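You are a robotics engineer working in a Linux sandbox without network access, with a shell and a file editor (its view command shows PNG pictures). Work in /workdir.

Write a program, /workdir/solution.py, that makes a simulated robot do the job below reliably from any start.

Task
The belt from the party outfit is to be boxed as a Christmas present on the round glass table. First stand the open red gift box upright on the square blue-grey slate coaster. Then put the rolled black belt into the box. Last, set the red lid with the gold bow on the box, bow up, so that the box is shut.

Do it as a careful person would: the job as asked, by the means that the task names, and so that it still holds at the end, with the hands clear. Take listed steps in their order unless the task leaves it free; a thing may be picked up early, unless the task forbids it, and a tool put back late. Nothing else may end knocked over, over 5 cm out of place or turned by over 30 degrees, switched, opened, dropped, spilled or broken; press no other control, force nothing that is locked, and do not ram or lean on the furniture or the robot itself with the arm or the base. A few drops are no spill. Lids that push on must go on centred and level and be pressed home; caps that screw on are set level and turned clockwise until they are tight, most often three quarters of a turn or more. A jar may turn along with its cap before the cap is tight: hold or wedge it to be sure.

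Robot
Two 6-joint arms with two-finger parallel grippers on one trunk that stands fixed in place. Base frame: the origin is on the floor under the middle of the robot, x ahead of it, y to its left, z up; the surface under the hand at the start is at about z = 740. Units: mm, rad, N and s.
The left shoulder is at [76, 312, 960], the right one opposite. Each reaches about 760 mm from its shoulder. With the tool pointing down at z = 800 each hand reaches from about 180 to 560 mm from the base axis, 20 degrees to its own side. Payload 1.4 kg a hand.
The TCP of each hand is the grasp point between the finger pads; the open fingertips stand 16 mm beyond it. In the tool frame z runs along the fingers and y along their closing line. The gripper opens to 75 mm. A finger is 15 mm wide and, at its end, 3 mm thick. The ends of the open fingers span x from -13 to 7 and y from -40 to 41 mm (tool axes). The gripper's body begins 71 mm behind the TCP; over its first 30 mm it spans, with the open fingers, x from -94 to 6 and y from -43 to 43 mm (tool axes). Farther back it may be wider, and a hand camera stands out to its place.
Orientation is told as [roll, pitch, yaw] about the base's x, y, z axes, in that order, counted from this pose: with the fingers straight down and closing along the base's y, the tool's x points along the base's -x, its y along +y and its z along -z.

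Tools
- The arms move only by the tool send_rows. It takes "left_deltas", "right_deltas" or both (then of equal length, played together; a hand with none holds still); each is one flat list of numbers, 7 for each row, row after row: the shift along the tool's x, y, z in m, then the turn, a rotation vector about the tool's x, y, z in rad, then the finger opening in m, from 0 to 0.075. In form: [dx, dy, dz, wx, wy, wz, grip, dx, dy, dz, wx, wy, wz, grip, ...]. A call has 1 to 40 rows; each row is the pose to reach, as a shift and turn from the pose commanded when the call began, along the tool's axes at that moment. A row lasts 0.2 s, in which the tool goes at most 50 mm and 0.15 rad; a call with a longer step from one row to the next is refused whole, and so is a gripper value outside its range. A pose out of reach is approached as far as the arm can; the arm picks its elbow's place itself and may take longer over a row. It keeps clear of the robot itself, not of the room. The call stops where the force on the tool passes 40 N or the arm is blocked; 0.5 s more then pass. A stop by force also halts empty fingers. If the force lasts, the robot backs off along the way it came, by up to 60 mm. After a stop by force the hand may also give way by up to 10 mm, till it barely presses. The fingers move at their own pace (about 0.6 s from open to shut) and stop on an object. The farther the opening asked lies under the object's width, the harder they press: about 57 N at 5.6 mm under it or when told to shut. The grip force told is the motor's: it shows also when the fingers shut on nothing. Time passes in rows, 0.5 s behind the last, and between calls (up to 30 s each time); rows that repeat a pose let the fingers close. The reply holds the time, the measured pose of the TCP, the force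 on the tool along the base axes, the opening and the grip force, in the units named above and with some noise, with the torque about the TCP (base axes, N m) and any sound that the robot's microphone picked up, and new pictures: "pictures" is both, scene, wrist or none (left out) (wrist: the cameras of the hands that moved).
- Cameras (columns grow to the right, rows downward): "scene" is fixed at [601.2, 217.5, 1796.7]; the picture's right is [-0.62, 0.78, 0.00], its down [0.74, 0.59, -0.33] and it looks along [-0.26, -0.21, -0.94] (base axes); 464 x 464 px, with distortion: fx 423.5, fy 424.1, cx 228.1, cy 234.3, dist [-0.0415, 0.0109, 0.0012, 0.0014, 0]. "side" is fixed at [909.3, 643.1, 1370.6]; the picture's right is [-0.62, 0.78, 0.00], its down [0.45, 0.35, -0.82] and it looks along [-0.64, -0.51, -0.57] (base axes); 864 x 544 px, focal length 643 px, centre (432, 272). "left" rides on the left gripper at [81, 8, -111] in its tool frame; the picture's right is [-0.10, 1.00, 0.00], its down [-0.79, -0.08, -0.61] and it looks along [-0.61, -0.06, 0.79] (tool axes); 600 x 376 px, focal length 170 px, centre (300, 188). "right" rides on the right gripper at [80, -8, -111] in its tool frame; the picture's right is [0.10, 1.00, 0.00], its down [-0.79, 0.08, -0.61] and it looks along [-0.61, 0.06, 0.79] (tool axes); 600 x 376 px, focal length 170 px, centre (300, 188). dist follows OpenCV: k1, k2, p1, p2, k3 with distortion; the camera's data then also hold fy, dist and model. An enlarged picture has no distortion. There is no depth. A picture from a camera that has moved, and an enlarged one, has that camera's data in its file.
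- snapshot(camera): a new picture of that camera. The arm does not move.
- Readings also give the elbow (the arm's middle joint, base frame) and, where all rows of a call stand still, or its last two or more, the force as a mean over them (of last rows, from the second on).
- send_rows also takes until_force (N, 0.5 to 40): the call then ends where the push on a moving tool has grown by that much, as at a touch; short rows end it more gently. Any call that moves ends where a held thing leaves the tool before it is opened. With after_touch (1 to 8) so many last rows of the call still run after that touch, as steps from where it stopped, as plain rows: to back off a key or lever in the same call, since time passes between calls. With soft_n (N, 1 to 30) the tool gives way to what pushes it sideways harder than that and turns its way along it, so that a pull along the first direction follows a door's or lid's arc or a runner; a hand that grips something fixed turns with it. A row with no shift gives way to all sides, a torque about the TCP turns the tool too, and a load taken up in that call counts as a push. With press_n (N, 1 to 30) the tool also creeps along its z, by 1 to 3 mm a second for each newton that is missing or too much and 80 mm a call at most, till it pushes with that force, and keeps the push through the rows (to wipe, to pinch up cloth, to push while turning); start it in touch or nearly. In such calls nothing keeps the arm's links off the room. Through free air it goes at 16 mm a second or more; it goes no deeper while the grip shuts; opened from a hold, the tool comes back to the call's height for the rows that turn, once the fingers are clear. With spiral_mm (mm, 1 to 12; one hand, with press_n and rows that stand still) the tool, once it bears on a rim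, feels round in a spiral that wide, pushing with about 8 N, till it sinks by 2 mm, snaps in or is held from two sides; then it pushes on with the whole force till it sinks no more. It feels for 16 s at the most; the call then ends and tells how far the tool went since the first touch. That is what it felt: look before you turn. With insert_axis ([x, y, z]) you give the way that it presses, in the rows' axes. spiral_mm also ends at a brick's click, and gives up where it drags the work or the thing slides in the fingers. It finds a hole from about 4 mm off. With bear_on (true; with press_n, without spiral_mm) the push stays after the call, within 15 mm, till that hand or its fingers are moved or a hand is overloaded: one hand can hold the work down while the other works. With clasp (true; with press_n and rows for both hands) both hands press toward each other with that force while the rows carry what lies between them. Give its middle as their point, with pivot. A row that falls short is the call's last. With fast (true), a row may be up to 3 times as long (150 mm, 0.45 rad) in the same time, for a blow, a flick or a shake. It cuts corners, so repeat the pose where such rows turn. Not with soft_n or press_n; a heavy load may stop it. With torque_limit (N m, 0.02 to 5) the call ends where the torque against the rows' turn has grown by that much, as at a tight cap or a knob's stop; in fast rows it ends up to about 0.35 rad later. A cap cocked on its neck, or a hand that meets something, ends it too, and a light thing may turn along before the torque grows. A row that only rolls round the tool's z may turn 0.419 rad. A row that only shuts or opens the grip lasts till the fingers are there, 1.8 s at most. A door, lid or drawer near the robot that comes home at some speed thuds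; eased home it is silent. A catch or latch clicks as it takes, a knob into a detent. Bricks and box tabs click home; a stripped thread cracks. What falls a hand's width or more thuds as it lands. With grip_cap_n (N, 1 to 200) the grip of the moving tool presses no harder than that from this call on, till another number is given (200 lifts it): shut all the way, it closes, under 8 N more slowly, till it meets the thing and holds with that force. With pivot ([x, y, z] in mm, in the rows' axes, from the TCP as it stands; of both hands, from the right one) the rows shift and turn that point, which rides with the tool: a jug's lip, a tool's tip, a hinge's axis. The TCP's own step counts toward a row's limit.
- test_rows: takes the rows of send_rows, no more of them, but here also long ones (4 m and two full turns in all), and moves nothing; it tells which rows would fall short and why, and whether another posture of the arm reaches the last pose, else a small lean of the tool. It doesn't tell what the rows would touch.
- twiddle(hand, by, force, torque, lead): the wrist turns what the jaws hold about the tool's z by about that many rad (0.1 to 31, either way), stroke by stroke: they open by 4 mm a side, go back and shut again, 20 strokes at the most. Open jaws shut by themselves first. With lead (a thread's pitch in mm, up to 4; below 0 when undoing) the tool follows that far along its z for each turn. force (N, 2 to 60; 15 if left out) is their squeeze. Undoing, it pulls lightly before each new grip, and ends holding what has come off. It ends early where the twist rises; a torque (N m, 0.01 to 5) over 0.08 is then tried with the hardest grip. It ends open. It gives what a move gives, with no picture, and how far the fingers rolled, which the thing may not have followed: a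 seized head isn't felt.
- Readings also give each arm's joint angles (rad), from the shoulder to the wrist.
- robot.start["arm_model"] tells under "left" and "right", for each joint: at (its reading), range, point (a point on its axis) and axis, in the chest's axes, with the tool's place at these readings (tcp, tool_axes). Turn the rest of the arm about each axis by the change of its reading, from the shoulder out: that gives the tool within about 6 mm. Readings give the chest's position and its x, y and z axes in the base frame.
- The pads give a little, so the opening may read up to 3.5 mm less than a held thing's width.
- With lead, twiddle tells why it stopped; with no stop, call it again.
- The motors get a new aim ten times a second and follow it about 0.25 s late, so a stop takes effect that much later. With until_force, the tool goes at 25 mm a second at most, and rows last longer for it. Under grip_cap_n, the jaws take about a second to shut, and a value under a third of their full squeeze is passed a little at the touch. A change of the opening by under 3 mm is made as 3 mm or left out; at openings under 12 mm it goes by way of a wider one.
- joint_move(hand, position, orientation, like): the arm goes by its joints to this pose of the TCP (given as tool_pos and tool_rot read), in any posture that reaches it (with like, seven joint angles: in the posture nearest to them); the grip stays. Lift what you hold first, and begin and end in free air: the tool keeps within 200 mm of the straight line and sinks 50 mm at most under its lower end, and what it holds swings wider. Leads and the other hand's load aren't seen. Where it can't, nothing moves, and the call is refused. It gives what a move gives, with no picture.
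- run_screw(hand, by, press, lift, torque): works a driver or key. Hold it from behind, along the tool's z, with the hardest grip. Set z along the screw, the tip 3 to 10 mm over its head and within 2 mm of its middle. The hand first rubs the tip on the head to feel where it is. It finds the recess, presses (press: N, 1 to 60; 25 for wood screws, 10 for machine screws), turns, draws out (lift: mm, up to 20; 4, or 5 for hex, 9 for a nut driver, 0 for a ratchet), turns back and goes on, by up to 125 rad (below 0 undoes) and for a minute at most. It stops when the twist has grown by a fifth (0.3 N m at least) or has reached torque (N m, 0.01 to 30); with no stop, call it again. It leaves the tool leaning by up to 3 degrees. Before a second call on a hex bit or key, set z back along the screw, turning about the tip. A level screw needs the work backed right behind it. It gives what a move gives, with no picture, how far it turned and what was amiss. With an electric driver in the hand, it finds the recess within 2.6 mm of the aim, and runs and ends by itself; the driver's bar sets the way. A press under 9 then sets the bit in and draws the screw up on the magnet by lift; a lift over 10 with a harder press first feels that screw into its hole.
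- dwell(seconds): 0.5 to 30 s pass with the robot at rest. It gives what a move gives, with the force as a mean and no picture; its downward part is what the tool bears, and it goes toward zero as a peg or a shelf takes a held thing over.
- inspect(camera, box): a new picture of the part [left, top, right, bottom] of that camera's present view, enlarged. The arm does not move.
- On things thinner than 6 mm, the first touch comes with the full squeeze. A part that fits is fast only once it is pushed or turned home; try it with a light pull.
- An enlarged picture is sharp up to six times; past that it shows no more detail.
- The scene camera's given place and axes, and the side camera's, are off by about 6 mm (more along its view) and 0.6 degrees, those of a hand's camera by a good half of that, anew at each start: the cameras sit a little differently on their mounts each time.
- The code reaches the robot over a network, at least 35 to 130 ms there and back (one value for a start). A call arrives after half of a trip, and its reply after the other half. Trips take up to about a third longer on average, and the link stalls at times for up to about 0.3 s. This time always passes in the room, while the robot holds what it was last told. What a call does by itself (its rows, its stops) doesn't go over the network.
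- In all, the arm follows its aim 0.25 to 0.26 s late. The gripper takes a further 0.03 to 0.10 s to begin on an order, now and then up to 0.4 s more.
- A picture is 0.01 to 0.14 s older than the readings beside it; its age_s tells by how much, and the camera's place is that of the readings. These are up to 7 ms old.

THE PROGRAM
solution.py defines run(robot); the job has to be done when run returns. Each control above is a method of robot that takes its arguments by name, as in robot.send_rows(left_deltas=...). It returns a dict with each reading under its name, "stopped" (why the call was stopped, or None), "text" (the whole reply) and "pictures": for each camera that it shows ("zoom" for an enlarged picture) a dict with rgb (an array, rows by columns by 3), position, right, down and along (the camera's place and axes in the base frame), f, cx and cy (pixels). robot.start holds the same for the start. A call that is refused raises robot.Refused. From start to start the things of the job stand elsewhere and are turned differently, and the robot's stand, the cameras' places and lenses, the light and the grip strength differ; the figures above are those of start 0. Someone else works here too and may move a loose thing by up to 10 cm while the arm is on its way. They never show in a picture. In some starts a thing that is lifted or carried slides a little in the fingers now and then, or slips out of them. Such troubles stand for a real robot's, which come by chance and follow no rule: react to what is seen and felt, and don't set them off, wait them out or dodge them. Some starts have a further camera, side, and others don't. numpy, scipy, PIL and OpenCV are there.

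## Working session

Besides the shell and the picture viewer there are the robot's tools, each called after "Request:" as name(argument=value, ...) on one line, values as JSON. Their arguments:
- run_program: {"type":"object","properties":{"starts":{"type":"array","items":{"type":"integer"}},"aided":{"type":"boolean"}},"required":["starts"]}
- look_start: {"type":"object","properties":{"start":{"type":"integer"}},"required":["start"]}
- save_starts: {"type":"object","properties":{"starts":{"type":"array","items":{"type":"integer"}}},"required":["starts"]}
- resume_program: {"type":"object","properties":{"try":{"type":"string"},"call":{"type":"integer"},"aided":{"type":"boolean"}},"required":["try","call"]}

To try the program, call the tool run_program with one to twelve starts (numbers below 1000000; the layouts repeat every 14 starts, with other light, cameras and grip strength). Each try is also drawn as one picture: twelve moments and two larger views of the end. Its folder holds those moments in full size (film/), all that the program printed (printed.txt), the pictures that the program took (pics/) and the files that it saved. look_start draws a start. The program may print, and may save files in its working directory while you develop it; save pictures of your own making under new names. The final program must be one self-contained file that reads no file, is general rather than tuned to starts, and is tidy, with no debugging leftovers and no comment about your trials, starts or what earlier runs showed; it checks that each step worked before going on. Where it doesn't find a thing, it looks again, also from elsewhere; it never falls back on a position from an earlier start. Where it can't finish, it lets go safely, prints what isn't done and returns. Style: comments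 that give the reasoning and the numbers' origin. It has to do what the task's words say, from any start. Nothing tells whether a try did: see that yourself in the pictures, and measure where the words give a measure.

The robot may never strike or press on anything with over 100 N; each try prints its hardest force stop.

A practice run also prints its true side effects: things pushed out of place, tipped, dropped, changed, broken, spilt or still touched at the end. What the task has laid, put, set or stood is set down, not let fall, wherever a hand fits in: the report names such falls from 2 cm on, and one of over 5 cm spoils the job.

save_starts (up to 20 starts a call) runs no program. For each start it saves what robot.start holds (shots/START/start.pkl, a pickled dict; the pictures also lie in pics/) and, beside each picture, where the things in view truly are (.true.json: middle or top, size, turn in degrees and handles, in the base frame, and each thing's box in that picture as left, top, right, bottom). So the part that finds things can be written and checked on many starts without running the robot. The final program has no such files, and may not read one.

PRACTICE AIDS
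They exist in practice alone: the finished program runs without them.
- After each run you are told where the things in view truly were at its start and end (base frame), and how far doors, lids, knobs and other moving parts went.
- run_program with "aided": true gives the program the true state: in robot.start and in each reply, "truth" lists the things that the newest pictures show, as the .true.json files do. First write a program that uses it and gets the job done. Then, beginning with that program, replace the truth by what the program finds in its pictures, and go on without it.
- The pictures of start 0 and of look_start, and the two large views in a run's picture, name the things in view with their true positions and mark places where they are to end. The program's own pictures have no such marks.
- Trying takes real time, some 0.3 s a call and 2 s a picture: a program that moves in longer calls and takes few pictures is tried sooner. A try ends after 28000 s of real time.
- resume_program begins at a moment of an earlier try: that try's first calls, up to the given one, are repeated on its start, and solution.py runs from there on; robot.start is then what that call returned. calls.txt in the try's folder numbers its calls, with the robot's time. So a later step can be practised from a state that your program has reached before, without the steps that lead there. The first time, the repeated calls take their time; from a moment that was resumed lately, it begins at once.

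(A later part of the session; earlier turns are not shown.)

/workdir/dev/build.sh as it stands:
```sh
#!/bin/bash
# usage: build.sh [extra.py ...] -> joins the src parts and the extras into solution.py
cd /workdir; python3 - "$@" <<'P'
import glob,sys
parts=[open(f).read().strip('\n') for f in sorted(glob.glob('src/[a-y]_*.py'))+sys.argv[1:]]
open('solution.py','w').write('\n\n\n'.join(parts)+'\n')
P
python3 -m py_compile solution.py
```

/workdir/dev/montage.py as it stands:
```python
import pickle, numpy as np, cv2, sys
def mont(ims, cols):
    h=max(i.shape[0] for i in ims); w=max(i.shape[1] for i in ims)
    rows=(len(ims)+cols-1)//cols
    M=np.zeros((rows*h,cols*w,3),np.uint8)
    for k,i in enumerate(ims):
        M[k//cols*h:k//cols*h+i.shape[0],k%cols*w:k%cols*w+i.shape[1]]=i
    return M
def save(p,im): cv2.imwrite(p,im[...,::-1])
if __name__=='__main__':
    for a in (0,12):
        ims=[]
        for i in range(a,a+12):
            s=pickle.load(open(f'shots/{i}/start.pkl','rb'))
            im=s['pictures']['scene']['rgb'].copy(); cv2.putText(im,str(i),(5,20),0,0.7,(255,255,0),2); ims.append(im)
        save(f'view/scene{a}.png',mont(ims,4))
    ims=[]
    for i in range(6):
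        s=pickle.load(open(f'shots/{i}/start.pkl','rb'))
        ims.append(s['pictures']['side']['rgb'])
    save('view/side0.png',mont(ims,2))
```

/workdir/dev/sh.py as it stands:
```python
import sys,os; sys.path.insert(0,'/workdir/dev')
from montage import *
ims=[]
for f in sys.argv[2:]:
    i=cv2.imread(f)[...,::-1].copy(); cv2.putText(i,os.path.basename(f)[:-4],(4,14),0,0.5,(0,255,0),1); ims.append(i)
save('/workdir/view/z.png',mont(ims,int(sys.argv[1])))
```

Request:
run_program(starts=[74,75,76,77,78,79,81,84,85], aided=true)

```text
start 74: the program ran to its end; ended at 198 s after 135 calls; force stops 0; side effects: none; picture: runs/051_start74/film.png
truly, at the start (base frame, mm): gift box middle [500.0, 133.0, 788.0], turned -152.0 degrees; slate coaster middle [339.0, 179.0, 742.0], turned 36.0 degrees; rolled belt middle [319.0, -250.0, 759.0], turned -101.0 degrees; gift box top [500.0, 133.0, 744.0], turned -152.0 degrees; gift box lid middle [554.0, -98.0, 766.0], turned 101.0 degrees
truly, at the end (base frame, mm): gift box middle [343.0, 178.0, 793.0], turned 149.0 degrees; slate coaster middle [339.0, 179.0, 742.0], turned 36.0 degrees; rolled belt middle [346.0, 179.0, 767.0], turned 9.0 degrees; gift box top [343.0, 178.0, 748.0], turned 149.0 degrees; gift box lid middle [344.0, 177.0, 841.0], turned 59.0 degrees
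   !! forced wedge2
Done: the belt is in the shut box, which stands on the coaster.

start 75: the program ran to its end; ended at 188 s after 142 calls; force stops 0; side effects: none; picture: runs/051_start75/film.png
truly, at the start (base frame, mm): gift box middle [560.0, 175.0, 788.0], turned 89.0 degrees; slate coaster middle [419.0, 77.0, 742.0], turned -86.0 degrees; rolled belt middle [419.0, -248.0, 759.0], turned -164.0 degrees; gift box top [560.0, 175.0, 744.0], turned 89.0 degrees; gift box lid middle [574.0, -32.0, 766.0], turned 45.0 degrees
truly, at the end (base frame, mm): gift box middle [417.0, 83.0, 793.0], turned 47.0 degrees; slate coaster middle [419.0, 77.0, 742.0], turned -86.0 degrees; rolled belt middle [411.0, 71.0, 767.0], turned -89.0 degrees; gift box top [417.0, 83.0, 748.0], turned 47.0 degrees; gift box lid middle [417.0, 83.0, 841.0], turned 47.0 degrees
   !! forced wedge2
Done: the belt is in the shut box, which stands on the coaster.

start 76: the program ran to its end; ended at 180 s after 135 calls; force stops 0; side effects: none; picture: runs/051_start76/film.png
truly, at the start (base frame, mm): gift box middle [479.0, 196.0, 788.0], turned 126.0 degrees; slate coaster middle [354.0, -11.0, 742.0], turned 106.0 degrees; rolled belt middle [294.0, -220.0, 759.0], turned -7.0 degrees; gift box top [479.0, 196.0, 744.0], turned 126.0 degrees; gift box lid middle [567.0, -147.0, 766.0], turned -173.0 degrees
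truly, at the end (base frame, mm): gift box middle [350.0, -11.0, 793.0], turned 45.0 degrees; slate coaster middle [354.0, -11.0, 742.0], turned 106.0 degrees; rolled belt middle [355.0, -9.0, 767.0], turned -7.0 degrees; gift box top [350.0, -11.0, 748.0], turned 45.0 degrees; gift box lid middle [350.0, -11.0, 841.0], turned -135.0 degrees
   !! forced wedge
Done: the belt is in the shut box, which stands on the coaster.

start 77: the program ran to its end; ended at 247 s after 205 calls; force stops 0; side effects: none; picture: runs/051_start77/film.png
truly, at the start (base frame, mm): gift box middle [531.0, 282.0, 788.0], turned -20.0 degrees; slate coaster middle [354.0, 168.0, 742.0], turned -102.0 degrees; rolled belt middle [421.0, -210.0, 759.0], turned -172.0 degrees; gift box top [531.0, 282.0, 744.0], turned -20.0 degrees; gift box lid middle [624.0, 31.0, 766.0], turned -180.0 degrees
truly, at the end (base frame, mm): gift box middle [355.0, 168.0, 793.0], turned -34.0 degrees; slate coaster middle [354.0, 168.0, 742.0], turned -102.0 degrees; rolled belt middle [348.0, 162.0, 767.0], turned -86.0 degrees; gift box top [355.0, 168.0, 748.0], turned -34.0 degrees; gift box lid middle [356.0, 168.0, 841.0], turned 146.0 degrees
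   !! moved 52 belt [421.0, -210.0, 759.0] [428.0, -240.0, 759.0] yaw -172.0 -172.0 tilt 1 [[192.0, 441.0, 988.0], [188.0, -439.0,
Setback: the belt is not where it was.
   !! moved 55 belt [434.0, -266.0, 759.0] [441.0, -294.0, 759.0] yaw -174.0 -176.0 tilt 1 [[192.0, 441.0, 988.0], [417.0, -231.0,
Setback: the belt is not where it was.
   !! 86 stopped in row 4 (right hand): the held thing left the tool; the commanded pose is now the measured one ["right joints al
Setback: the right arm was stopped (stopped in row 4 (right hand): the held thing left the tool; the commanded pose is now the mea
   !! forced rim
Done: the belt is in the shut box, which stands on the coaster.

start 78: the program ran to its end; ended at 224 s after 171 calls; force stops 0; side effects: none; picture: runs/051_start78/film.png
truly, at the start (base frame, mm): gift box middle [682.0, 201.0, 788.0], turned -56.0 degrees; slate coaster middle [383.0, 243.0, 742.0], turned 55.0 degrees; rolled belt middle [427.0, -121.0, 759.0], turned -125.0 degrees; gift box top [682.0, 201.0, 744.0], turned -56.0 degrees; gift box lid middle [654.0, -1.0, 766.0], turned -172.0 degrees
truly, at the end (base frame, mm): gift box middle [382.0, 248.0, 793.0], turned -33.0 degrees; slate coaster middle [383.0, 243.0, 742.0], turned 55.0 degrees; rolled belt middle [387.0, 253.0, 767.0], turned 12.0 degrees; gift box top [382.0, 248.0, 748.0], turned -33.0 degrees; gift box lid middle [381.0, 249.0, 841.0], turned -123.0 degrees
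   !! 116 stopped in row 4 (right hand): the held thing left the tool; the commanded pose is now the measured one ["right joints a
Setback: the right arm was stopped (stopped in row 4 (right hand): the held thing left the tool; the commanded pose is now the mea
   !! forced wedge2
Done: the belt is in the shut box, which stands on the coaster.

start 79: the program ran to its end; ended at 293 s after 206 calls; force stops 0; side effects: none; picture: runs/051_start79/film.png
truly, at the start (base frame, mm): gift box middle [533.0, 193.0, 788.0], turned -1.0 degrees; slate coaster middle [325.0, 185.0, 742.0], turned 168.0 degrees; rolled belt middle [330.0, -200.0, 759.0], turned 152.0 degrees; gift box top [533.0, 193.0, 744.0], turned -1.0 degrees; gift box lid middle [578.0, -28.0, 766.0], turned -52.0 degrees
truly, at the end (base frame, mm): gift box middle [330.0, 202.0, 793.0], turned 151.0 degrees; slate coaster middle [325.0, 185.0, 742.0], turned 168.0 degrees; rolled belt middle [331.0, 198.0, 767.0], turned -75.0 degrees; gift box top [330.0, 202.0, 748.0], turned 151.0 degrees; gift box lid middle [330.0, 202.0, 841.0], turned 61.0 degrees
   !! moved 19 box [533.0, 193.0, 788.0] [531.0, 245.0, 789.0] yaw -1.0 0.0 tilt 0 [[189.0, 440.0, 991.0], [191.0, -440.0, 991.0]]
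Setback: the box is not where it was.
   !! forced rim
Setback: the lid or the box is not where it should be.
Done: the belt is in the shut box, which stands on the coaster.

start 81: the program ran to its end; ended at 197 s after 150 calls; force stops 0; side effects: none; picture: runs/051_start81/film.png
truly, at the start (base frame, mm): gift box middle [548.0, 157.0, 788.0], turned -104.0 degrees; slate coaster middle [359.0, 209.0, 742.0], turned 102.0 degrees; rolled belt middle [379.0, -110.0, 759.0], turned -152.0 degrees; gift box top [548.0, 157.0, 744.0], turned -104.0 degrees; gift box lid middle [564.0, -37.0, 766.0], turned 174.0 degrees
truly, at the end (base frame, mm): gift box middle [358.0, 209.0, 793.0], turned 150.0 degrees; slate coaster middle [359.0, 209.0, 742.0], turned 102.0 degrees; rolled belt middle [362.0, 204.0, 767.0], turned -79.0 degrees; gift box top [358.0, 209.0, 748.0], turned 150.0 degrees; gift box lid middle [358.0, 210.0, 841.0], turned -120.0 degrees
   !! moved 19 box [548.0, 157.0, 788.0] [537.0, 240.0, 789.0] yaw -104.0 -103.0 tilt 0 [[190.0, 439.0, 992.0], [190.0, -438.0, 99
Setback: the box is not where it was.
   !! forced rim
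Done: the belt is in the shut box, which stands on the coaster.

start 84: the program ran to its end; ended at 182 s after 137 calls; force stops 0; side effects: none; picture: runs/051_start84/film.png
truly, at the start (base frame, mm): gift box middle [577.0, 167.0, 788.0], turned -95.0 degrees; slate coaster middle [418.0, 142.0, 742.0], turned -42.0 degrees; rolled belt middle [326.0, -240.0, 759.0], turned -99.0 degrees; gift box top [577.0, 167.0, 744.0], turned -95.0 degrees; gift box lid middle [517.0, -132.0, 766.0], turned 68.0 degrees
truly, at the end (base frame, mm): gift box middle [420.0, 142.0, 793.0], turned -128.0 degrees; slate coaster middle [418.0, 142.0, 742.0], turned -42.0 degrees; rolled belt middle [417.0, 136.0, 767.0], turned -85.0 degrees; gift box top [420.0, 142.0, 748.0], turned -128.0 degrees; gift box lid middle [421.0, 141.0, 841.0], turned 52.0 degrees
   !! forced wedge2
Done: the belt is in the shut box, which stands on the coaster.

start 85: the program ran to its end; ended at 188 s after 141 calls; force stops 0; side effects: none; picture: runs/051_start85/film.png
truly, at the start (base frame, mm): gift box middle [549.0, 232.0, 788.0], turned 158.0 degrees; slate coaster middle [361.0, 90.0, 742.0], turned 49.0 degrees; rolled belt middle [428.0, -119.0, 759.0], turned 116.0 degrees; gift box top [549.0, 232.0, 744.0], turned 158.0 degrees; gift box lid middle [631.0, -112.0, 766.0], turned -24.0 degrees
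truly, at the end (base frame, mm): gift box middle [363.0, 92.0, 793.0], turned 143.0 degrees; slate coaster middle [361.0, 90.0, 742.0], turned 49.0 degrees; rolled belt middle [366.0, 97.0, 767.0], turned 94.0 degrees; gift box top [363.0, 92.0, 748.0], turned 143.0 degrees; gift box lid middle [363.0, 93.0, 841.0], turned 53.0 degrees
   !! forced wedge
Done: the belt is in the shut box, which stands on the coaster.
```

```bash
cd /workdir && for s in 74 75 76 77 78 79 81 84 85; do echo "== $s"; grep -A9 "forced" runs/051_start$s/log.txt | cut -c1-190; done
```

```text
== 74
   !! forced wedge2
123 check_load d [ 0.  -0.1  0.1] [-0.2  0.3  0.2] w14.9 | lid:110of133 box:0of20 [344.3 176.2 826.6] y59.6 t11.6 true [348.0, 175.0, 853.0] y59.0 t11 foot 814.0
124 go r err [0.1 0.1 2.3] 0.7 F[ 0.  -2.2  2.5]
125 check_load d [-0.6  0.3  0.1] [-0.1  0.2 -0.1] w14.9 | lid:113of126 box:0of18 [341.7 177.5 814.5] y59.3 t0.4 true [344.0, 177.0, 841.0] y59.0 t0 foot 815.0
126 grip r to 50.0 w50.2 z863.4
127 go r err [-1.9 -0.2 -6. ] 0.7 F[-0.8 -0.4 -2. ]
128 track True lid [342.2 177.6 815.7] y59.6 t0.7 true [344.0, 177.0, 841.0] y59.0 t0 foot 815.0 | lid:118of139 box:0of7
129 go r err [ 0.5 -0.   0.9] 0.2 F[-0.7 -1.2 -2. ]
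130 go r err [ 2.  -0.   2.3] 1.0 F[ 3.1 -2.8  3.2]
131 examine lid scene [344.8 175.8 817.6] y59.2 t0.5 | 0.99 of 87
== 75
   !! forced wedge2
130 check_load d [ 0.4  0.5 -0.1] [0.9 0.1 0.8] w16.5 | lid:115of132 box:6of25 [413.5  96.2 826.5] y47.9 t11.0 true [411.0, 88.0, 854.0] y47.0 t12 foot 814.0
131 go r err [-0.1  1.4  4.7] 0.9 F[-3.1 -2.2  1.2]
132 check_load d [-1.5 -0.6 -0.1] [-1.   2.  -0.2] w16.7 | lid:112of125 box:16of21 [417.6  93.9 816.6] y47.0 t1.4 true [417.0, 84.0, 845.0] y47.0 t3 foot 815.0
133 grip r to 50.0 w49.8 z868.3
134 go r err [-1.6 -2.  -6.1] 1.0 F[ 0.2  0.5 -3.4]
135 track True lid [418.   94.  814.8] y47.1 t1.1 true [417.0, 83.0, 841.0] y47.0 t0 foot 815.0 | lid:123of140 box:0of11
136 go r err [-0.   1.   2.6] 0.4 F[ 2.9  3.7 -0.1]
137 go r err [ 0.5 -1.3  2. ] 0.8 F[ 2.5 -1.4  3.2]
138 examine lid scene [417.1  94.8 812.3] y47.2 t0.9 | 0.82 of 109
== 76
   !! forced wedge
123 check_load d [ 0.9  0.1 -0.3] [-0.   0.1  0.4] w16.2 | lid:101of132 box:1of27 [349.   -1.4 828.6] y45.8 t12.2 true [342.0, -17.0, 856.0] y-134.0 t13 foot 814.0
124 go r err [-0.2  0.9  3.5] 0.4 F[-4.4 -3.8  1. ]
125 check_load d [0.  0.1 0.1] [ 0.3 -0.4  0.4] w16.2 | lid:106of133 box:19of44 [352.5   0.1 815.7] y45.7 t0.7 true [349.0, -11.0, 843.0] y-134.0 t1 foot 815.0
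126 grip r to 50.0 w50.4 z866.1
127 go r err [ 0.2 -0.6 -2.6] 0.4 F[-0.3 -0.1 -1.7]
128 track True lid [351.6  -0.6 814.8] y44.3 t1.3 true [350.0, -11.0, 841.0] y-135.0 t0 foot 815.0 | lid:112of142 box:13of22
129 go r err [-0.1  0.4  0.5] 0.1 F[ 1.3  0.4 -3. ]
130 go r err [2.  1.1 1.9] 0.8 F[ 2.  -1.   0.8]
131 examine lid scene [351.5  -0.4 818.3] y43.8 t2.7 | 0.93 of 125
== 77
   !! forced rim
169 check_load d [-4.5 -0.3 -0.4] [-0.6  5.3  0. ] w16.8 | lid:143of162 box:9of45 [368.9 156.8 828.9] y-33.9 t9.5 true [368.0, 160.0, 855.0] y146.0 t10 foot 817.0
170 go l err [14.2 -7.4 19.9] 5.2 F[ 1.6 -1.1  6.5]
171 check_load d [-8.1 -1.7 -0.4] [-1.3 11.2  0.3] w16.4 | lid:124of130 box:12of12 [368.2 155.6 831.8] y-33.7 t6.2 true [366.0, 160.0, 858.0] y146.0 t7 foot 824.0
172 go l err [-3.7  1.2 -4.5] 0.8 F[-0.6  0.9 -3.2]
173 go l err [-2.9 -0.3 -0.6] 0.7 F[3.3 0.1 2.2]
174 check_load d [-0.1 -0.1  0.5] [-0.1 -0.  -0.3] w16.4 | lid:121of127 box:17of44 [358.1 152.2 877.5] y-34.5 t8.9 true [355.0, 156.0, 902.0] y146.0 t10 foot 859.0
176 watch_load l dE [ 1.3  1.9 -1.1] 0.8 E [ 2.5 -7.4  6.4] [-1.3 -2.1 -1.3] | lid:96of105/120of128 box:113of122/34of45
      load [358.9 154.1 876.4] y-34.6 t9.1 true [355.0, 156.0, 902.0] y146.0 t10 foot 859.0 | box [360.5 161.  744.1] y56.0 t0.1 true [356.0, 168.0, 793.0] y-34.0 t0 foot 744.0 | rel [ -6.4 
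177 go l err [-1.7  1.1 -1.9] 0.6 F[0.9 2.1 3.9]
== 78
   !! forced wedge2
159 check_load d [ 0.2 -0.   0. ] [-0.   0.3  0.2] w16.7 | lid:71of90 box:0of19 [392.1 253.5 828. ] y58.1 t12.0 true [375.0, 253.0, 854.0] y-123.0 t12 foot 814.0
160 go l err [-1.6  3.1  1.8] 0.8 F[-5.7  4.   4.3]
161 check_load d [-0.   0.3  0.1] [0.1 0.1 0.6] w16.5 | lid:62of82 box:4of17 [393.8 253.7 814.1] y58.7 t0.7 true [382.0, 249.0, 841.0] y-123.0 t0 foot 815.0
162 grip l to 50.0 w50.5 z857.5
163 go l err [ 0.3 -0.2 -4.9] 0.5 F[ 2.2 -3.1 -2.1]
164 track True lid [393.8 255.1 814.3] y57.7 t1.0 true [381.0, 249.0, 841.0] y-123.0 t0 foot 815.0 | lid:100of114
165 go l err [ 0.2  0.2 -1.1] 0.3 F[-0.1 -0.1 -1.5]
166 go l err [-1.9  1.4 -1. ] 0.6 F[-0.4 -2.4 -2.1]
167 examine lid scene [394.5 253.1 814.6] y57.0 t1.5 | 0.94 of 115
== 79
   !! forced rim
138 check_load d [ 2.   0.3 -0.7] [ 0.5 -4.5 -0.4] w17.0 | lid:99of129 box:26of40 [317.7 187.1 826.1] y61.8 t11.1 true [321.0, 181.0, 854.0] y-118.0 t10 foot 816.0
139 go l err [ 0.2 -7.  11.2] 2.1 F[-4.3 -0.8 10.6]
140 check_load d [ 9.3  1.6 -0.2] [  2.3 -13.6  -1.6] w17.0 | lid:56of77 box:3of43 [321.6 191.4 823.1] y60.4 t12.1 true [326.0, 182.0, 853.0] y-119.0 t11 foot 814.0
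141 go l err [ 0.   6.6 -3.9] 2.0 F[ 0.3 -0.1 -2.3]
142 go l err [-1.4  1.4 -0.5] 0.6 F[2.8 0.4 0.8]
143 check_load d [ 0.5  0.2 -0.3] [ 0.2 -0.5  0.3] w17.0 | lid:103of120 box:5of72 [308.5 188.8 876.7] y62.6 t8.9 true [312.0, 183.0, 906.0] y-116.0 t9 foot 865.0
145 watch_load l dE [ 2.6 -0.1  2.4] 1.0 E [-2.3  0.  -3.8] [2.2 0.4 1.3] | lid:80of90/102of119 box:57of111/41of74
      load [310.7 188.1 879.2] y63.2 t8.2 true [312.0, 183.0, 906.0] y-116.0 t9 foot 865.0 | box [317.1 190.3 744. ] y151.5 t0.1 true [330.0, 199.0, 793.0] y152.0 t0 foot 744.0 | rel [  4.8 
146 go l err [ 0.8  0.2 -0.6] 0.2 F[-0.2 -0.8  0.2]
== 81
   !! forced rim
138 check_load d [-1.2  0.2 -0.2] [-0.1 -0.1 -0. ] w14.9 | lid:114of135 box:0of16 [356.7 212.3 822.5] y-120.4 t6.9 true [356.0, 207.0, 848.0] y-120.0 t6 foot 814.0
139 go r err [-0.7 -1.2  3.8] 0.5 F[-2.8 -5.8  0.2]
140 check_load d [ 0.4  0.2 -0.2] [-0.1 -0.1  0.2] w14.9 | lid:105of128 box:0of19 [355.9 214.2 815.7] y-120.0 t0.4 true [358.0, 211.0, 842.0] y-120.0 t1 foot 815.0
141 grip r to 50.0 w49.9 z868.9
142 go r err [ 1.8 -0.7 -3.7] 0.8 F[-0.8 -1.4 -2.9]
143 track True lid [356.1 214.1 816.9] y-120.2 t1.0 true [358.0, 210.0, 841.0] y-120.0 t0 foot 815.0 | lid:138of154 box:0of5
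144 go r err [1.1 0.2 2. ] 0.4 F[ 3.3  5.4 -0.8]
145 go r err [ 0.2 -0.6  1.5] 0.4 F[ 3.1 -1.1  0.9]
146 examine lid scene [356.7 210.6 818.4] y-120.5 t0.5 | 0.91 of 147
== 84
   !! forced wedge2
125 check_load d [ 0.7  0.  -0.1] [-0.   0.1 -0.3] w15.1 | lid:122of134 box:0of23 [416.7 136.5 826.6] y50.6 t12.2 true [426.0, 135.0, 856.0] y52.0 t12 foot 814.0
126 go r err [-0.3  0.9  2.6] 0.5 F[ 0.7 -0.4  1.7]
127 check_load d [-0.5 -0.   0.1] [-0.1  0.1 -0.1] w15.0 | lid:114of126 box:4of21 [414.5 139.8 814.7] y51.2 t0.4 true [421.0, 141.0, 844.0] y52.0 t1 foot 815.0
128 grip r to 50.0 w50.0 z865.9
129 go r err [-0.3 -0.8 -7. ] 0.5 F[-0.2 -0.3 -2.9]
130 track True lid [414.9 138.4 813.6] y51.4 t0.7 true [421.0, 141.0, 841.0] y52.0 t0 foot 815.0 | lid:111of133 box:0of6
131 go r err [ 0.4  0.3 -0.5] 0.3 F[-0.3 -0.2 -2.7]
132 go r err [0.  1.2 0.8] 0.6 F[ 4.1 -2.7  2.6]
133 examine lid scene [420.2 137.7 810.4] y51.7 t1.9 | 0.95 of 113
== 85
   !! forced wedge
129 check_load d [-0.6  0.4 -0.2] [-0.   0.  -0.1] w16.8 | lid:121of162 box:0of35 [357.9 105.6 829.6] y-126.7 t11.7 true [366.0, 98.0, 855.0] y53.0 t12 foot 815.0
130 go r err [3.5 3.7 6.9] 1.7 F[1.9 3.3 0.3]
131 check_load d [ 3.3  0.1 -0.4] [ 0.2 -4.4 -0.1] w16.8 | lid:102of120 box:0of17 [356.8 105.3 818.8] y-126.2 t2.8 true [363.0, 94.0, 846.0] y53.0 t3 foot 815.0
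132 grip r to 50.0 w49.7 z868.2
133 go r err [-1.3 -1.3 -3.7] 0.5 F[ 0.   0.4 -2.2]
134 track True lid [355.6 106.  815.4] y-126.1 t0.9 true [363.0, 93.0, 841.0] y53.0 t0 foot 815.0 | lid:123of139
135 go r err [0.9 0.5 0.2] 0.0 F[-0.2 -0.5 -2.8]
136 go r err [-1.3  1.  -0.3] 0.2 F[ 2.4 -0.3 -0.6]
137 examine lid scene [357.8 104.8 816. ] y-126.5 t0.9 | 0.95 of 111
```

```bash
cd /workdir && echo 77; grep -B8 -A3 "held thing left" runs/051_start77/log.txt | head -14 | cut -c1-200; echo 78; grep -B12 -A3 "held thing left" runs/051_start78/log.txt | head -18| cut -c1-200; echo 79; grep -A60 forced runs/051_start79/log.txt | tail -52 | cut -c1-220
```

```text
77
 78 go r err [-0.1  0.6 -2.4] 0.3 F[ 3.2 -1.  -2.3]
 79 go r err [ 0.3 -0.6  0.4] 0.1 F[ 0.   1.4 -3. ]
 80 go r err [ 0.3 -0.4  1.1] 0.2 F[ 0.1 -0.7  2.1]
 81 grip r to 0.0 w35.5 z776.7
 82 check_load d [ 0.5  0.2 -1.1] [ 0.1 -0.6  0.9] w35.5 | bel:192of220 [ 459.6 -299.7  740.3] y-175.2 t0.4 true [441.0, -293.0, 759.0] y-175.0 t1 foot 739.0
 83 go r err [-7.2  1.  -8.1] 1.9 F[-1.  -1.  -4.7]
 84 go r err [-2.4 -0.1 -0.3] 0.6 F[ 1.3  0.4 -3.8]
 85 check_load d [-0.4 -0.6 -0.2] [-1.2  0.3  0.5] w35.1 | bel:205of220 [ 457.1 -299.2  764.5] y-174.6 t1.3 true [438.0, -293.0, 783.0] y-175.0 t2 foot 762.0
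   !! 86 stopped in row 4 (right hand): the held thing left the tool; the commanded pose is now the measured one ["right joints allow a turn about the tool's z of: [2.967, -1.222]", 'stopped in row 4 
 86 go SETBACK the right arm was stopped (stopped in row 4 (right hand): the held thing left the tool; the commanded pose is now the measured one) | bel:205of220
Setback: the right arm was stopped (stopped in row 4 (right hand): the held thing left the tool; the commanded pose is now the measured one).
 88 go r err [-1.6 -1.4 -4. ] 0.5 F[ 0.1  0.6 -2.6]
 89 go r err [-0.8  2.8 -1.2] 0.2 F[-0.4  1.  -3.4]
 90 examine lid scene [626.1  26.3 744.6] y0.3 t0.2 | 0.89 of 186
78
103 go r err [-1.8 -0.3 -0.5] 0.5 F[-3.5 -0.7  2.3]
105 sight r dE [-1.3  2.7  0.4] 0.3 E [7.6 8.6 9. ] [ 0.7 -3.1 -2.5] | lid:135of159/136of159
106 go r err [-1.9  0.5 -2.9] 0.5 F[-8.3 -3.1  2.2]
107 go r err [-2.5  0.1 -5.5] 0.7 F[-8.5 -3.6 -0.9]
108 go r err [-0.3 -0.8 -2.4] 0.2 F[-3.7 -1.3 -1.5]
109 go r err [ 0.6 -0.3 -0.2] 0.1 F[-0.6 -0.3 -2. ]
110 go r err [-1.  -0.7  0.2] 0.4 F[-5.4 -2.5  1.4]
111 grip r to 0.0 w16.6 z788.8
112 check_load d [ 1.1  0.4 -0.6] [ 0.1 -0.1  0.3] w16.6 | lid:104of124 [665.9   3.  740.1] y7.9 t0.0 true [654.0, -1.0, 766.0] y-172.0 t0 foot 740.0
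113 go r err [ -2.7  -1.6 -12.7] 1.1 F[ 0.9  1.3 -3.1]
114 go r err [ 0.1 -0.3 -0.8] 0.5 F[ 4.5  2.1 -2.1]
115 check_load d [ 0.3 -0.2  0. ] [ 0.  -0.  -0.1] w16.6 | lid:99of124 [665.9   2.5 764.2] y7.7 t0.4 true [654.0, -2.0, 789.0] y-172.0 t0 foot 762.0
   !! 116 stopped in row 4 (right hand): the held thing left the tool; the commanded pose is now the measured one ["right joints allow a turn about the tool's z of: [1.92, -2.269]", 'stopped in row 4 
116 go SETBACK the right arm was stopped (stopped in row 4 (right hand): the held thing left the tool; the commanded pose is now the measured one) | lid:99of124
Setback: the right arm was stopped (stopped in row 4 (right hand): the held thing left the tool; the commanded pose is now the measured one).
118 go r err [-0.7 -0.9 -8.6] 1.0 F[-0.6 -0.1 -3.5]
119 go r err [ 1.2 -0.5  2.9] 1.2 F[ 3.8 -1.8  1.8]
120 examine lid scene [659.3  -2.4 747.3] y7.0 t0.0 | 0.96 of 179
79
146 go l err [ 0.8  0.2 -0.6] 0.2 F[-0.2 -0.8  0.2]
148 watch_load SETBACK the lid or the box is not where it should be | lid:80of91/101of119 box:59of109/29of68
Setback: the lid or the box is not where it should be.
149 go l err [-2.3  1.6 -2.4] 0.4 F[-9.   4.8 -2.1]
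150 go l err [-0.2 -1.7  4.5] 0.3 F[-2.3  1.3  4. ]
151 grip l to 50.0 w49.9 z787.3
152 go l err [-1.4  1.8 -6.3] 0.5 F[-0.4  1.  -2.7]
153 track True lid [571.5 -26.3 742.3] y128.2 t1.0 true [577.0, -23.0, 766.0] y-52.0 t0 foot 740.0 | lid:161of180
154 go l err [0.9 0.6 0.8] 0.1 F[ 6.2 -3.4 -3.7]
155 go l err [-0.4  0.4 -1. ] 0.1 F[ 3.  -1.7 -2.1]
156 go l err [0.2 0.5 2.5] 0.8 F[4.  1.1 1.3]
157 examine lid scene [569.5 -18.6 742.4] y127.5 t0.0 | 0.96 of 178
157 find lid [569.7 -18.4 740. ] y127.5 t0.0 true [577.0, -23.0, 766.0] y-52.0 t0 foot 740.0
158 examine box scene [324.2 204.3 741.7] y151.5 t0.3 | 0.98 of 276
158 find box [324.4 203.5 743.9] y151.5 t0.1 true [330.0, 199.0, 793.0] y152.0 t0 foot 744.0
158 choose lid right c1.8 pitch 45 m0.42/0.95 skew 20 seat [324.5 203.4 815. ] y-118.5 t0.1
159 go r err [ 0.1 -0.4  1.4] 0.4 F[ 0.2 -0.4  0.2]
161 sight r dE [-4.4 -1.3 -4.1] 2.4 E [-4.4 -1.3 -4.1] [-0.6  0.9  2.1] | lid:125of158/129of158
161 choose lid right c1.9 pitch 50 m0.47/1.04 skew 20 seat [324.5 203.4 815. ] y-118.5 t0.1
162 go r err [-0.3 -0.9  2.1] 0.2 F[-2.4 -2.5  2.1]
164 sight r dE [ 0.6 -0.   0.3] 0.2 E [-3.7 -1.4 -4.1] [-0.7  1.   2. ] | lid:125of158/127of158
165 go r err [1.1 0.5 0.3] 0.3 F[0.2 0.3 1.4]
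166 go r err [-1.5 -1.9 -3.5] 0.4 F[ 8.9  8.6 -1.3]
167 go r err [-1.2 -1.5 -3. ] 0.4 F[ 3.6  2.5 -1.3]
168 go r err [ 0.3  0.1 -0.1] 0.1 F[ 3.5  3.6 -1.4]
169 go r err [-0.6  1.   4.8] 0.4 F[-5.2 -6.1  2. ]
170 go r err [ 1.2  0.3 -0.7] 0.6 F[-2.3 -1.7  2. ]
171 grip r to 0.0 w16.8 z786.3
172 check_load d [ 1.4 -0.6  2.9] [-0.1 -0.3  1.1] w16.8 | lid:141of163 [569.6 -17.1 740.4] y148.6 t0.4 true [576.0, -20.0, 766.0] y-31.0 t0 foot 740.0
173 go r err [-1.9 -1.1 -6.4] 0.9 F[ 7.7  6.5 -2.3]
174 check_load d [ 1.9  0.7 -0.9] [ 0.2 -3.3  0.3] w17.7 | lid:109of124 [565.1 -18.3 758.1] y148.9 t4.2 true [572.0, -21.0, 783.0] y-31.0 t6 foot 749.0
176 go r err [ 0.7 -2.2  0.2] 0.4 F[3.5 5.  0.5]
177 check_load d [ 1.2  0.4 -6.7] [ 0.3 -0.9  6.8] w15.2 | lid:147of169 box:3of33 [327.1 192.1 870.9] y-112.0 t8.1 true [333.0, 190.0, 894.0] y68.0 t7 foot 856.0
179 watch_load r dE [-0.6  4.6 -3.3] 0.7 E [-7.9  1.  -5. ] [-1.3 -0.   1.2] | lid:72of76/147of169 box:34of34/31of34
      load [327.  196.6 867.6] y-111.5 t7.7 true [333.0, 190.0, 894.0] y68.0 t7 foot 857.0 | box [324.2 203.7 744. ] y151.6 t0.1 true [330.0, 199.0, 793.0] y152.0 t0 foot 744.0 | rel [ -5.7   4.9 123.6] y96.9 t7.6
180 go r err [-1.  -0.4 -1.3] 0.3 F[ 2.   4.1 -1.7]
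181 go r err [-1.  -2.1 -3.1] 0.8 F[ 0.9  1.1 -2.9]
182 go r err [-0.6 -1.6 -2. ] 0.4 F[ 0.1  0.8 -2.3]
183 go r err [-0.7 -1.  -1.6] 0.4 F[-0.7 -1.4 -1. ]
185 watch_load r dE [ 1.2 -0.9 -0.3] 0.4 E [-6.6  0.3 -5.3] [-1.3 -0.3  1.3] | lid:64of64/140of169 box:39of39/36of37
      load [327.3 193.1 865.6] y-118.5 t9.1 true [334.0, 185.0, 892.0] y61.0 t8 foot 852.0 | box [324.3 203.7 744. ] y151.6 t0.1 true [330.0, 199.0, 793.0] y152.0 t0 foot 744.0 | rel [ -7.6   7.8 121.7] y89.9 t9.0
186 go r err [ 0.8 -0.3  0.6] 0.1 F[-0.6 -3.2 -0.8]
188 watch_load r dE [ 0.6 -0.   0.3] 0.2 E [-6.1  0.3 -5.1] [-1.3 -0.1  1.3] | lid:68of70/142of169 box:39of39/41of41
      load [328.3 194.5 868.4] y-118.5 t9.0 true [335.0, 187.0, 895.0] y61.0 t8 foot 855.0 | box [324.3 203.8 744. ] y151.5 t0.1 true [330.0, 199.0, 793.0] y152.0 t0 foot 744.0 | rel [ -7.8   6.2 124.4] y89.9 t9.0
189 go r err [-0.2 -1.5 -0.8] 0.7 F[0.7 0.1 1.5]
190 go r err [ 1.7 -2.1 -1.5] 0.4 F[-2.1 -6.4 -0.8]
191 go r err [ 1.7 -3.2 -1.4] 0.9 F[-1.4 -5.5 -0.1]
192 go r err [ 1.4 -2.6 -1.9] 0.7 F[0.9 0.  2.8]
193 go r err [1.4 1.2 3.6] 0.3 F[0.6 1.  2.8]
194 check_load d [3.2 0.  0.1] [-0.3 -0.1  0.2] w15.2 | lid:103of131 box:0of5 [323.9 204.  815.8] y-118.4 t0.2 true [330.0, 203.0, 842.0] y61.0 t1 foot 815.0
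195 grip r to 50.0 w50.1 z867.2
196 go r err [-0.5 -0.6 -6. ] 0.5 F[ 0.5  0.9 -2.6]
```

```bash
cd /workdir && dev/build.sh && diff dev/final_035.py solution.py; awk 'length>120' solution.py | wc -l; cp solution.py dev/final_052.py; md5sum solution.py
```

```text
1660a1661,1665
>             # Part way down (8 mm are more than a fit's error) the lid may stick like a drawer.
>             # Pulled, it would take the box along; levelled as it now sits in the fingers, it goes home.
>             if not lid_home(lid, box) and lid.place[2] < box.place[2] + BOX_HEIGHT - 8:
>                 hand.go(way(corner)[-1], step=4.0)
>                 self.check_load(hand)
1662a1668
>             hand.go(raised(hand.T, LID_DEPTH), step=7.0)
0
63e130eb29247194c8d1c12694eaefe9  solution.py
```

Request:
run_program(starts=[96,97,98,99,100,101,102,103,104,105,106,107])

```text
start 96: the program ran to its end; ended at 180 s after 140 calls; force stops 0; side effects: none; picture: runs/052_start96/film.png
truly, at the start (base frame, mm): gift box middle [695.0, 159.0, 788.0], turned -29.0 degrees; slate coaster middle [386.0, 128.0, 742.0], turned -21.0 degrees; rolled belt middle [321.0, -220.0, 759.0], turned 89.0 degrees; gift box top [695.0, 159.0, 744.0], turned -29.0 degrees; gift box lid middle [525.0, -152.0, 766.0], turned -86.0 degrees
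truly, at the end (base frame, mm): gift box middle [388.0, 129.0, 793.0], turned -37.0 degrees; slate coaster middle [386.0, 128.0, 742.0], turned -21.0 degrees; rolled belt middle [391.0, 132.0, 767.0], turned 95.0 degrees; gift box top [388.0, 129.0, 748.0], turned -37.0 degrees; gift box lid middle [389.0, 129.0, 841.0], turned -127.0 degrees
Done: the belt is in the shut box, which stands on the coaster.

start 97: the program ran to its end; ended at 223 s after 176 calls; force stops 0; side effects: none; picture: runs/052_start97/film.png
truly, at the start (base frame, mm): gift box middle [675.0, 183.0, 788.0], turned -84.0 degrees; slate coaster middle [461.0, 133.0, 742.0], turned 21.0 degrees; rolled belt middle [417.0, -225.0, 759.0], turned 85.0 degrees; gift box top [675.0, 183.0, 744.0], turned -84.0 degrees; gift box lid middle [576.0, -214.0, 766.0], turned -137.0 degrees
truly, at the end (base frame, mm): gift box middle [463.0, 136.0, 793.0], turned -133.0 degrees; slate coaster middle [461.0, 133.0, 742.0], turned 21.0 degrees; rolled belt middle [466.0, 131.0, 767.0], turned -2.0 degrees; gift box top [463.0, 136.0, 748.0], turned -133.0 degrees; gift box lid middle [462.0, 136.0, 841.0], turned -133.0 degrees
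Setback: the box is not where it was.
Done: the belt is in the shut box, which stands on the coaster.

start 98: the program ran to its end; ended at 255 s after 187 calls; force stops 0; side effects: none; picture: runs/052_start98/film.png
truly, at the start (base frame, mm): gift box middle [577.0, 167.0, 788.0], turned -95.0 degrees; slate coaster middle [418.0, 142.0, 742.0], turned -42.0 degrees; rolled belt middle [326.0, -240.0, 759.0], turned -99.0 degrees; gift box top [577.0, 167.0, 744.0], turned -95.0 degrees; gift box lid middle [517.0, -132.0, 766.0], turned 68.0 degrees
truly, at the end (base frame, mm): gift box middle [418.0, 145.0, 793.0], turned -129.0 degrees; slate coaster middle [418.0, 142.0, 742.0], turned -42.0 degrees; rolled belt middle [416.0, 138.0, 767.0], turned -85.0 degrees; gift box top [418.0, 145.0, 748.0], turned -129.0 degrees; gift box lid middle [419.0, 146.0, 841.0], turned 51.0 degrees
Setback: the lid has slid to the very fingertips.
Setback: the left arm was stopped (stopped in row 9 (left hand): the held thing left the tool; the commanded pose is now the measured one).
Done: the belt is in the shut box, which stands on the coaster.

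start 99: the program ran to its end; ended at 183 s after 143 calls; force stops 0; side effects: none; picture: runs/052_start99/film.png
truly, at the start (base frame, mm): gift box middle [549.0, 232.0, 788.0], turned 158.0 degrees; slate coaster middle [361.0, 90.0, 742.0], turned 49.0 degrees; rolled belt middle [428.0, -119.0, 759.0], turned 116.0 degrees; gift box top [549.0, 232.0, 744.0], turned 158.0 degrees; gift box lid middle [631.0, -112.0, 766.0], turned -24.0 degrees
truly, at the end (base frame, mm): gift box middle [361.0, 93.0, 793.0], turned 142.0 degrees; slate coaster middle [361.0, 90.0, 742.0], turned 49.0 degrees; rolled belt middle [362.0, 96.0, 767.0], turned 93.0 degrees; gift box top [361.0, 93.0, 748.0], turned 142.0 degrees; gift box lid middle [360.0, 94.0, 841.0], turned 52.0 degrees
Done: the belt is in the shut box, which stands on the coaster.

start 100: the program ran to its end; ended at 184 s after 141 calls; force stops 0; side effects: none; picture: runs/052_start100/film.png
truly, at the start (base frame, mm): gift box middle [580.0, 236.0, 788.0], turned 127.0 degrees; slate coaster middle [463.0, 52.0, 742.0], turned 61.0 degrees; rolled belt middle [467.0, -235.0, 759.0], turned -113.0 degrees; gift box top [580.0, 236.0, 744.0], turned 127.0 degrees; gift box lid middle [701.0, -30.0, 766.0], turned -139.0 degrees
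truly, at the end (base frame, mm): gift box middle [464.0, 52.0, 793.0], turned 131.0 degrees; slate coaster middle [463.0, 52.0, 742.0], turned 61.0 degrees; rolled belt middle [467.0, 50.0, 767.0], turned -11.0 degrees; gift box top [464.0, 52.0, 748.0], turned 131.0 degrees; gift box lid middle [464.0, 53.0, 841.0], turned -139.0 degrees
Done: the belt is in the shut box, which stands on the coaster.

start 101: the program ran to its end; ended at 175 s after 138 calls; force stops 0; side effects: none; picture: runs/052_start101/film.png
truly, at the start (base frame, mm): gift box middle [456.0, 216.0, 788.0], turned 112.0 degrees; slate coaster middle [301.0, -16.0, 742.0], turned 33.0 degrees; rolled belt middle [416.0, -244.0, 759.0], turned 72.0 degrees; gift box top [456.0, 216.0, 744.0], turned 112.0 degrees; gift box lid middle [641.0, -91.0, 766.0], turned 110.0 degrees
truly, at the end (base frame, mm): gift box middle [302.0, -16.0, 793.0], turned 50.0 degrees; slate coaster middle [301.0, -16.0, 742.0], turned 33.0 degrees; rolled belt middle [306.0, -11.0, 767.0], turned 97.0 degrees; gift box top [302.0, -16.0, 748.0], turned 50.0 degrees; gift box lid middle [303.0, -17.0, 841.0], turned 50.0 degrees
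Done: the belt is in the shut box, which stands on the coaster.

start 102: the program ran to its end; ended at 208 s after 153 calls; force stops 0; side effects: none; picture: runs/052_start102/film.png
truly, at the start (base frame, mm): gift box middle [500.0, 133.0, 788.0], turned -152.0 degrees; slate coaster middle [339.0, 179.0, 742.0], turned 36.0 degrees; rolled belt middle [319.0, -250.0, 759.0], turned -101.0 degrees; gift box top [500.0, 133.0, 744.0], turned -152.0 degrees; gift box lid middle [554.0, -98.0, 766.0], turned 101.0 degrees
truly, at the end (base frame, mm): gift box middle [339.0, 181.0, 793.0], turned -32.0 degrees; slate coaster middle [339.0, 179.0, 742.0], turned 36.0 degrees; rolled belt middle [341.0, 183.0, 767.0], turned 8.0 degrees; gift box top [339.0, 181.0, 748.0], turned -32.0 degrees; gift box lid middle [340.0, 181.0, 841.0], turned 148.0 degrees
Setback: the box is not where it was.
Done: the belt is in the shut box, which stands on the coaster.

start 103: the program ran to its end; ended at 184 s after 139 calls; force stops 0; side effects: none; picture: runs/052_start103/film.png
truly, at the start (base frame, mm): gift box middle [560.0, 175.0, 788.0], turned 89.0 degrees; slate coaster middle [419.0, 77.0, 742.0], turned -86.0 degrees; rolled belt middle [418.0, -248.0, 759.0], turned -164.0 degrees; gift box top [560.0, 175.0, 744.0], turned 89.0 degrees; gift box lid middle [574.0, -32.0, 766.0], turned 45.0 degrees
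truly, at the end (base frame, mm): gift box middle [419.0, 78.0, 793.0], turned 47.0 degrees; slate coaster middle [419.0, 77.0, 742.0], turned -86.0 degrees; rolled belt middle [414.0, 71.0, 767.0], turned -90.0 degrees; gift box top [419.0, 78.0, 748.0], turned 47.0 degrees; gift box lid middle [419.0, 79.0, 841.0], turned 47.0 degrees
Done: the belt is in the shut box, which stands on the coaster.

start 104: the program ran to its end; ended at 186 s after 147 calls; force stops 0; side effects: none; picture: runs/052_start104/film.png
truly, at the start (base frame, mm): gift box middle [479.0, 196.0, 788.0], turned 126.0 degrees; slate coaster middle [354.0, -11.0, 742.0], turned 106.0 degrees; rolled belt middle [294.0, -220.0, 759.0], turned -7.0 degrees; gift box top [479.0, 196.0, 744.0], turned 126.0 degrees; gift box lid middle [567.0, -147.0, 766.0], turned -173.0 degrees
truly, at the end (base frame, mm): gift box middle [354.0, -7.0, 793.0], turned 136.0 degrees; slate coaster middle [354.0, -11.0, 742.0], turned 106.0 degrees; rolled belt middle [356.0, -6.0, 767.0], turned -1.0 degrees; gift box top [354.0, -7.0, 748.0], turned 136.0 degrees; gift box lid middle [355.0, -7.0, 841.0], turned -134.0 degrees
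Setback: the box is not where it was.
Done: the belt is in the shut box, which stands on the coaster.

start 105: the program ran to its end; ended at 172 s after 140 calls; force stops 0; side effects: none; picture: runs/052_start105/film.png
truly, at the start (base frame, mm): gift box middle [531.0, 282.0, 788.0], turned -20.0 degrees; slate coaster middle [354.0, 168.0, 742.0], turned -102.0 degrees; rolled belt middle [421.0, -210.0, 759.0], turned -172.0 degrees; gift box top [531.0, 282.0, 744.0], turned -20.0 degrees; gift box lid middle [624.0, 31.0, 766.0], turned -180.0 degrees
truly, at the end (base frame, mm): gift box middle [353.0, 172.0, 793.0], turned -33.0 degrees; slate coaster middle [354.0, 168.0, 742.0], turned -102.0 degrees; rolled belt middle [351.0, 162.0, 767.0], turned -77.0 degrees; gift box top [353.0, 172.0, 748.0], turned -33.0 degrees; gift box lid middle [354.0, 172.0, 841.0], turned 147.0 degrees
Done: the belt is in the shut box, which stands on the coaster.

start 106: the program ran to its end; ended at 219 s after 158 calls; force stops 0; side effects: none; picture: runs/052_start106/film.png
truly, at the start (base frame, mm): gift box middle [682.0, 201.0, 788.0], turned -56.0 degrees; slate coaster middle [383.0, 243.0, 742.0], turned 55.0 degrees; rolled belt middle [427.0, -121.0, 759.0], turned -125.0 degrees; gift box top [682.0, 201.0, 744.0], turned -56.0 degrees; gift box lid middle [654.0, -1.0, 766.0], turned -172.0 degrees
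truly, at the end (base frame, mm): gift box middle [385.0, 245.0, 793.0], turned 59.0 degrees; slate coaster middle [383.0, 243.0, 742.0], turned 55.0 degrees; rolled belt middle [391.0, 250.0, 767.0], turned 7.0 degrees; gift box top [385.0, 245.0, 748.0], turned 59.0 degrees; gift box lid middle [386.0, 246.0, 841.0], turned -121.0 degrees
Setback: the box is not where it was.
Done: the belt is in the shut box, which stands on the coaster.

start 107: the program ran to its end; ended at 214 s after 150 calls; force stops 0; side effects: none; picture: runs/052_start107/film.png
truly, at the start (base frame, mm): gift box middle [533.0, 193.0, 788.0], turned -1.0 degrees; slate coaster middle [325.0, 185.0, 742.0], turned 168.0 degrees; rolled belt middle [330.0, -200.0, 759.0], turned 152.0 degrees; gift box top [533.0, 193.0, 744.0], turned -1.0 degrees; gift box lid middle [578.0, -28.0, 766.0], turned -52.0 degrees
truly, at the end (base frame, mm): gift box middle [328.0, 184.0, 793.0], turned 152.0 degrees; slate coaster middle [325.0, 185.0, 742.0], turned 168.0 degrees; rolled belt middle [328.0, 179.0, 767.0], turned -75.0 degrees; gift box top [328.0, 184.0, 748.0], turned 152.0 degrees; gift box lid middle [329.0, 185.0, 841.0], turned -117.0 degrees
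Setback: the box is not where it was.
Done: the belt is in the shut box, which stands on the coaster.
```

```bash
cd /workdir && md5sum solution.py dev/final_052.py runs/052_start98/solution.py; ls runs | tail -3; cat runs/052_start98/printed.txt; python3 dev/sh.py 4 $(for s in 96 97 98 99 100 101 102 103 104 105 106 107; do ls runs/052_start$s/pics/*_zoom.png | tail -1; done)
```

```text
63e130eb29247194c8d1c12694eaefe9  solution.py
63e130eb29247194c8d1c12694eaefe9  dev/final_052.py
63e130eb29247194c8d1c12694eaefe9  runs/052_start98/solution.py
052_start97
052_start98
052_start99
Setback: the lid has slid to the very fingertips.
Setback: the left arm was stopped (stopped in row 9 (left hand): the held thing left the tool; the commanded pose is now the measured one).
Done: the belt is in the shut box, which stands on the coaster.
```

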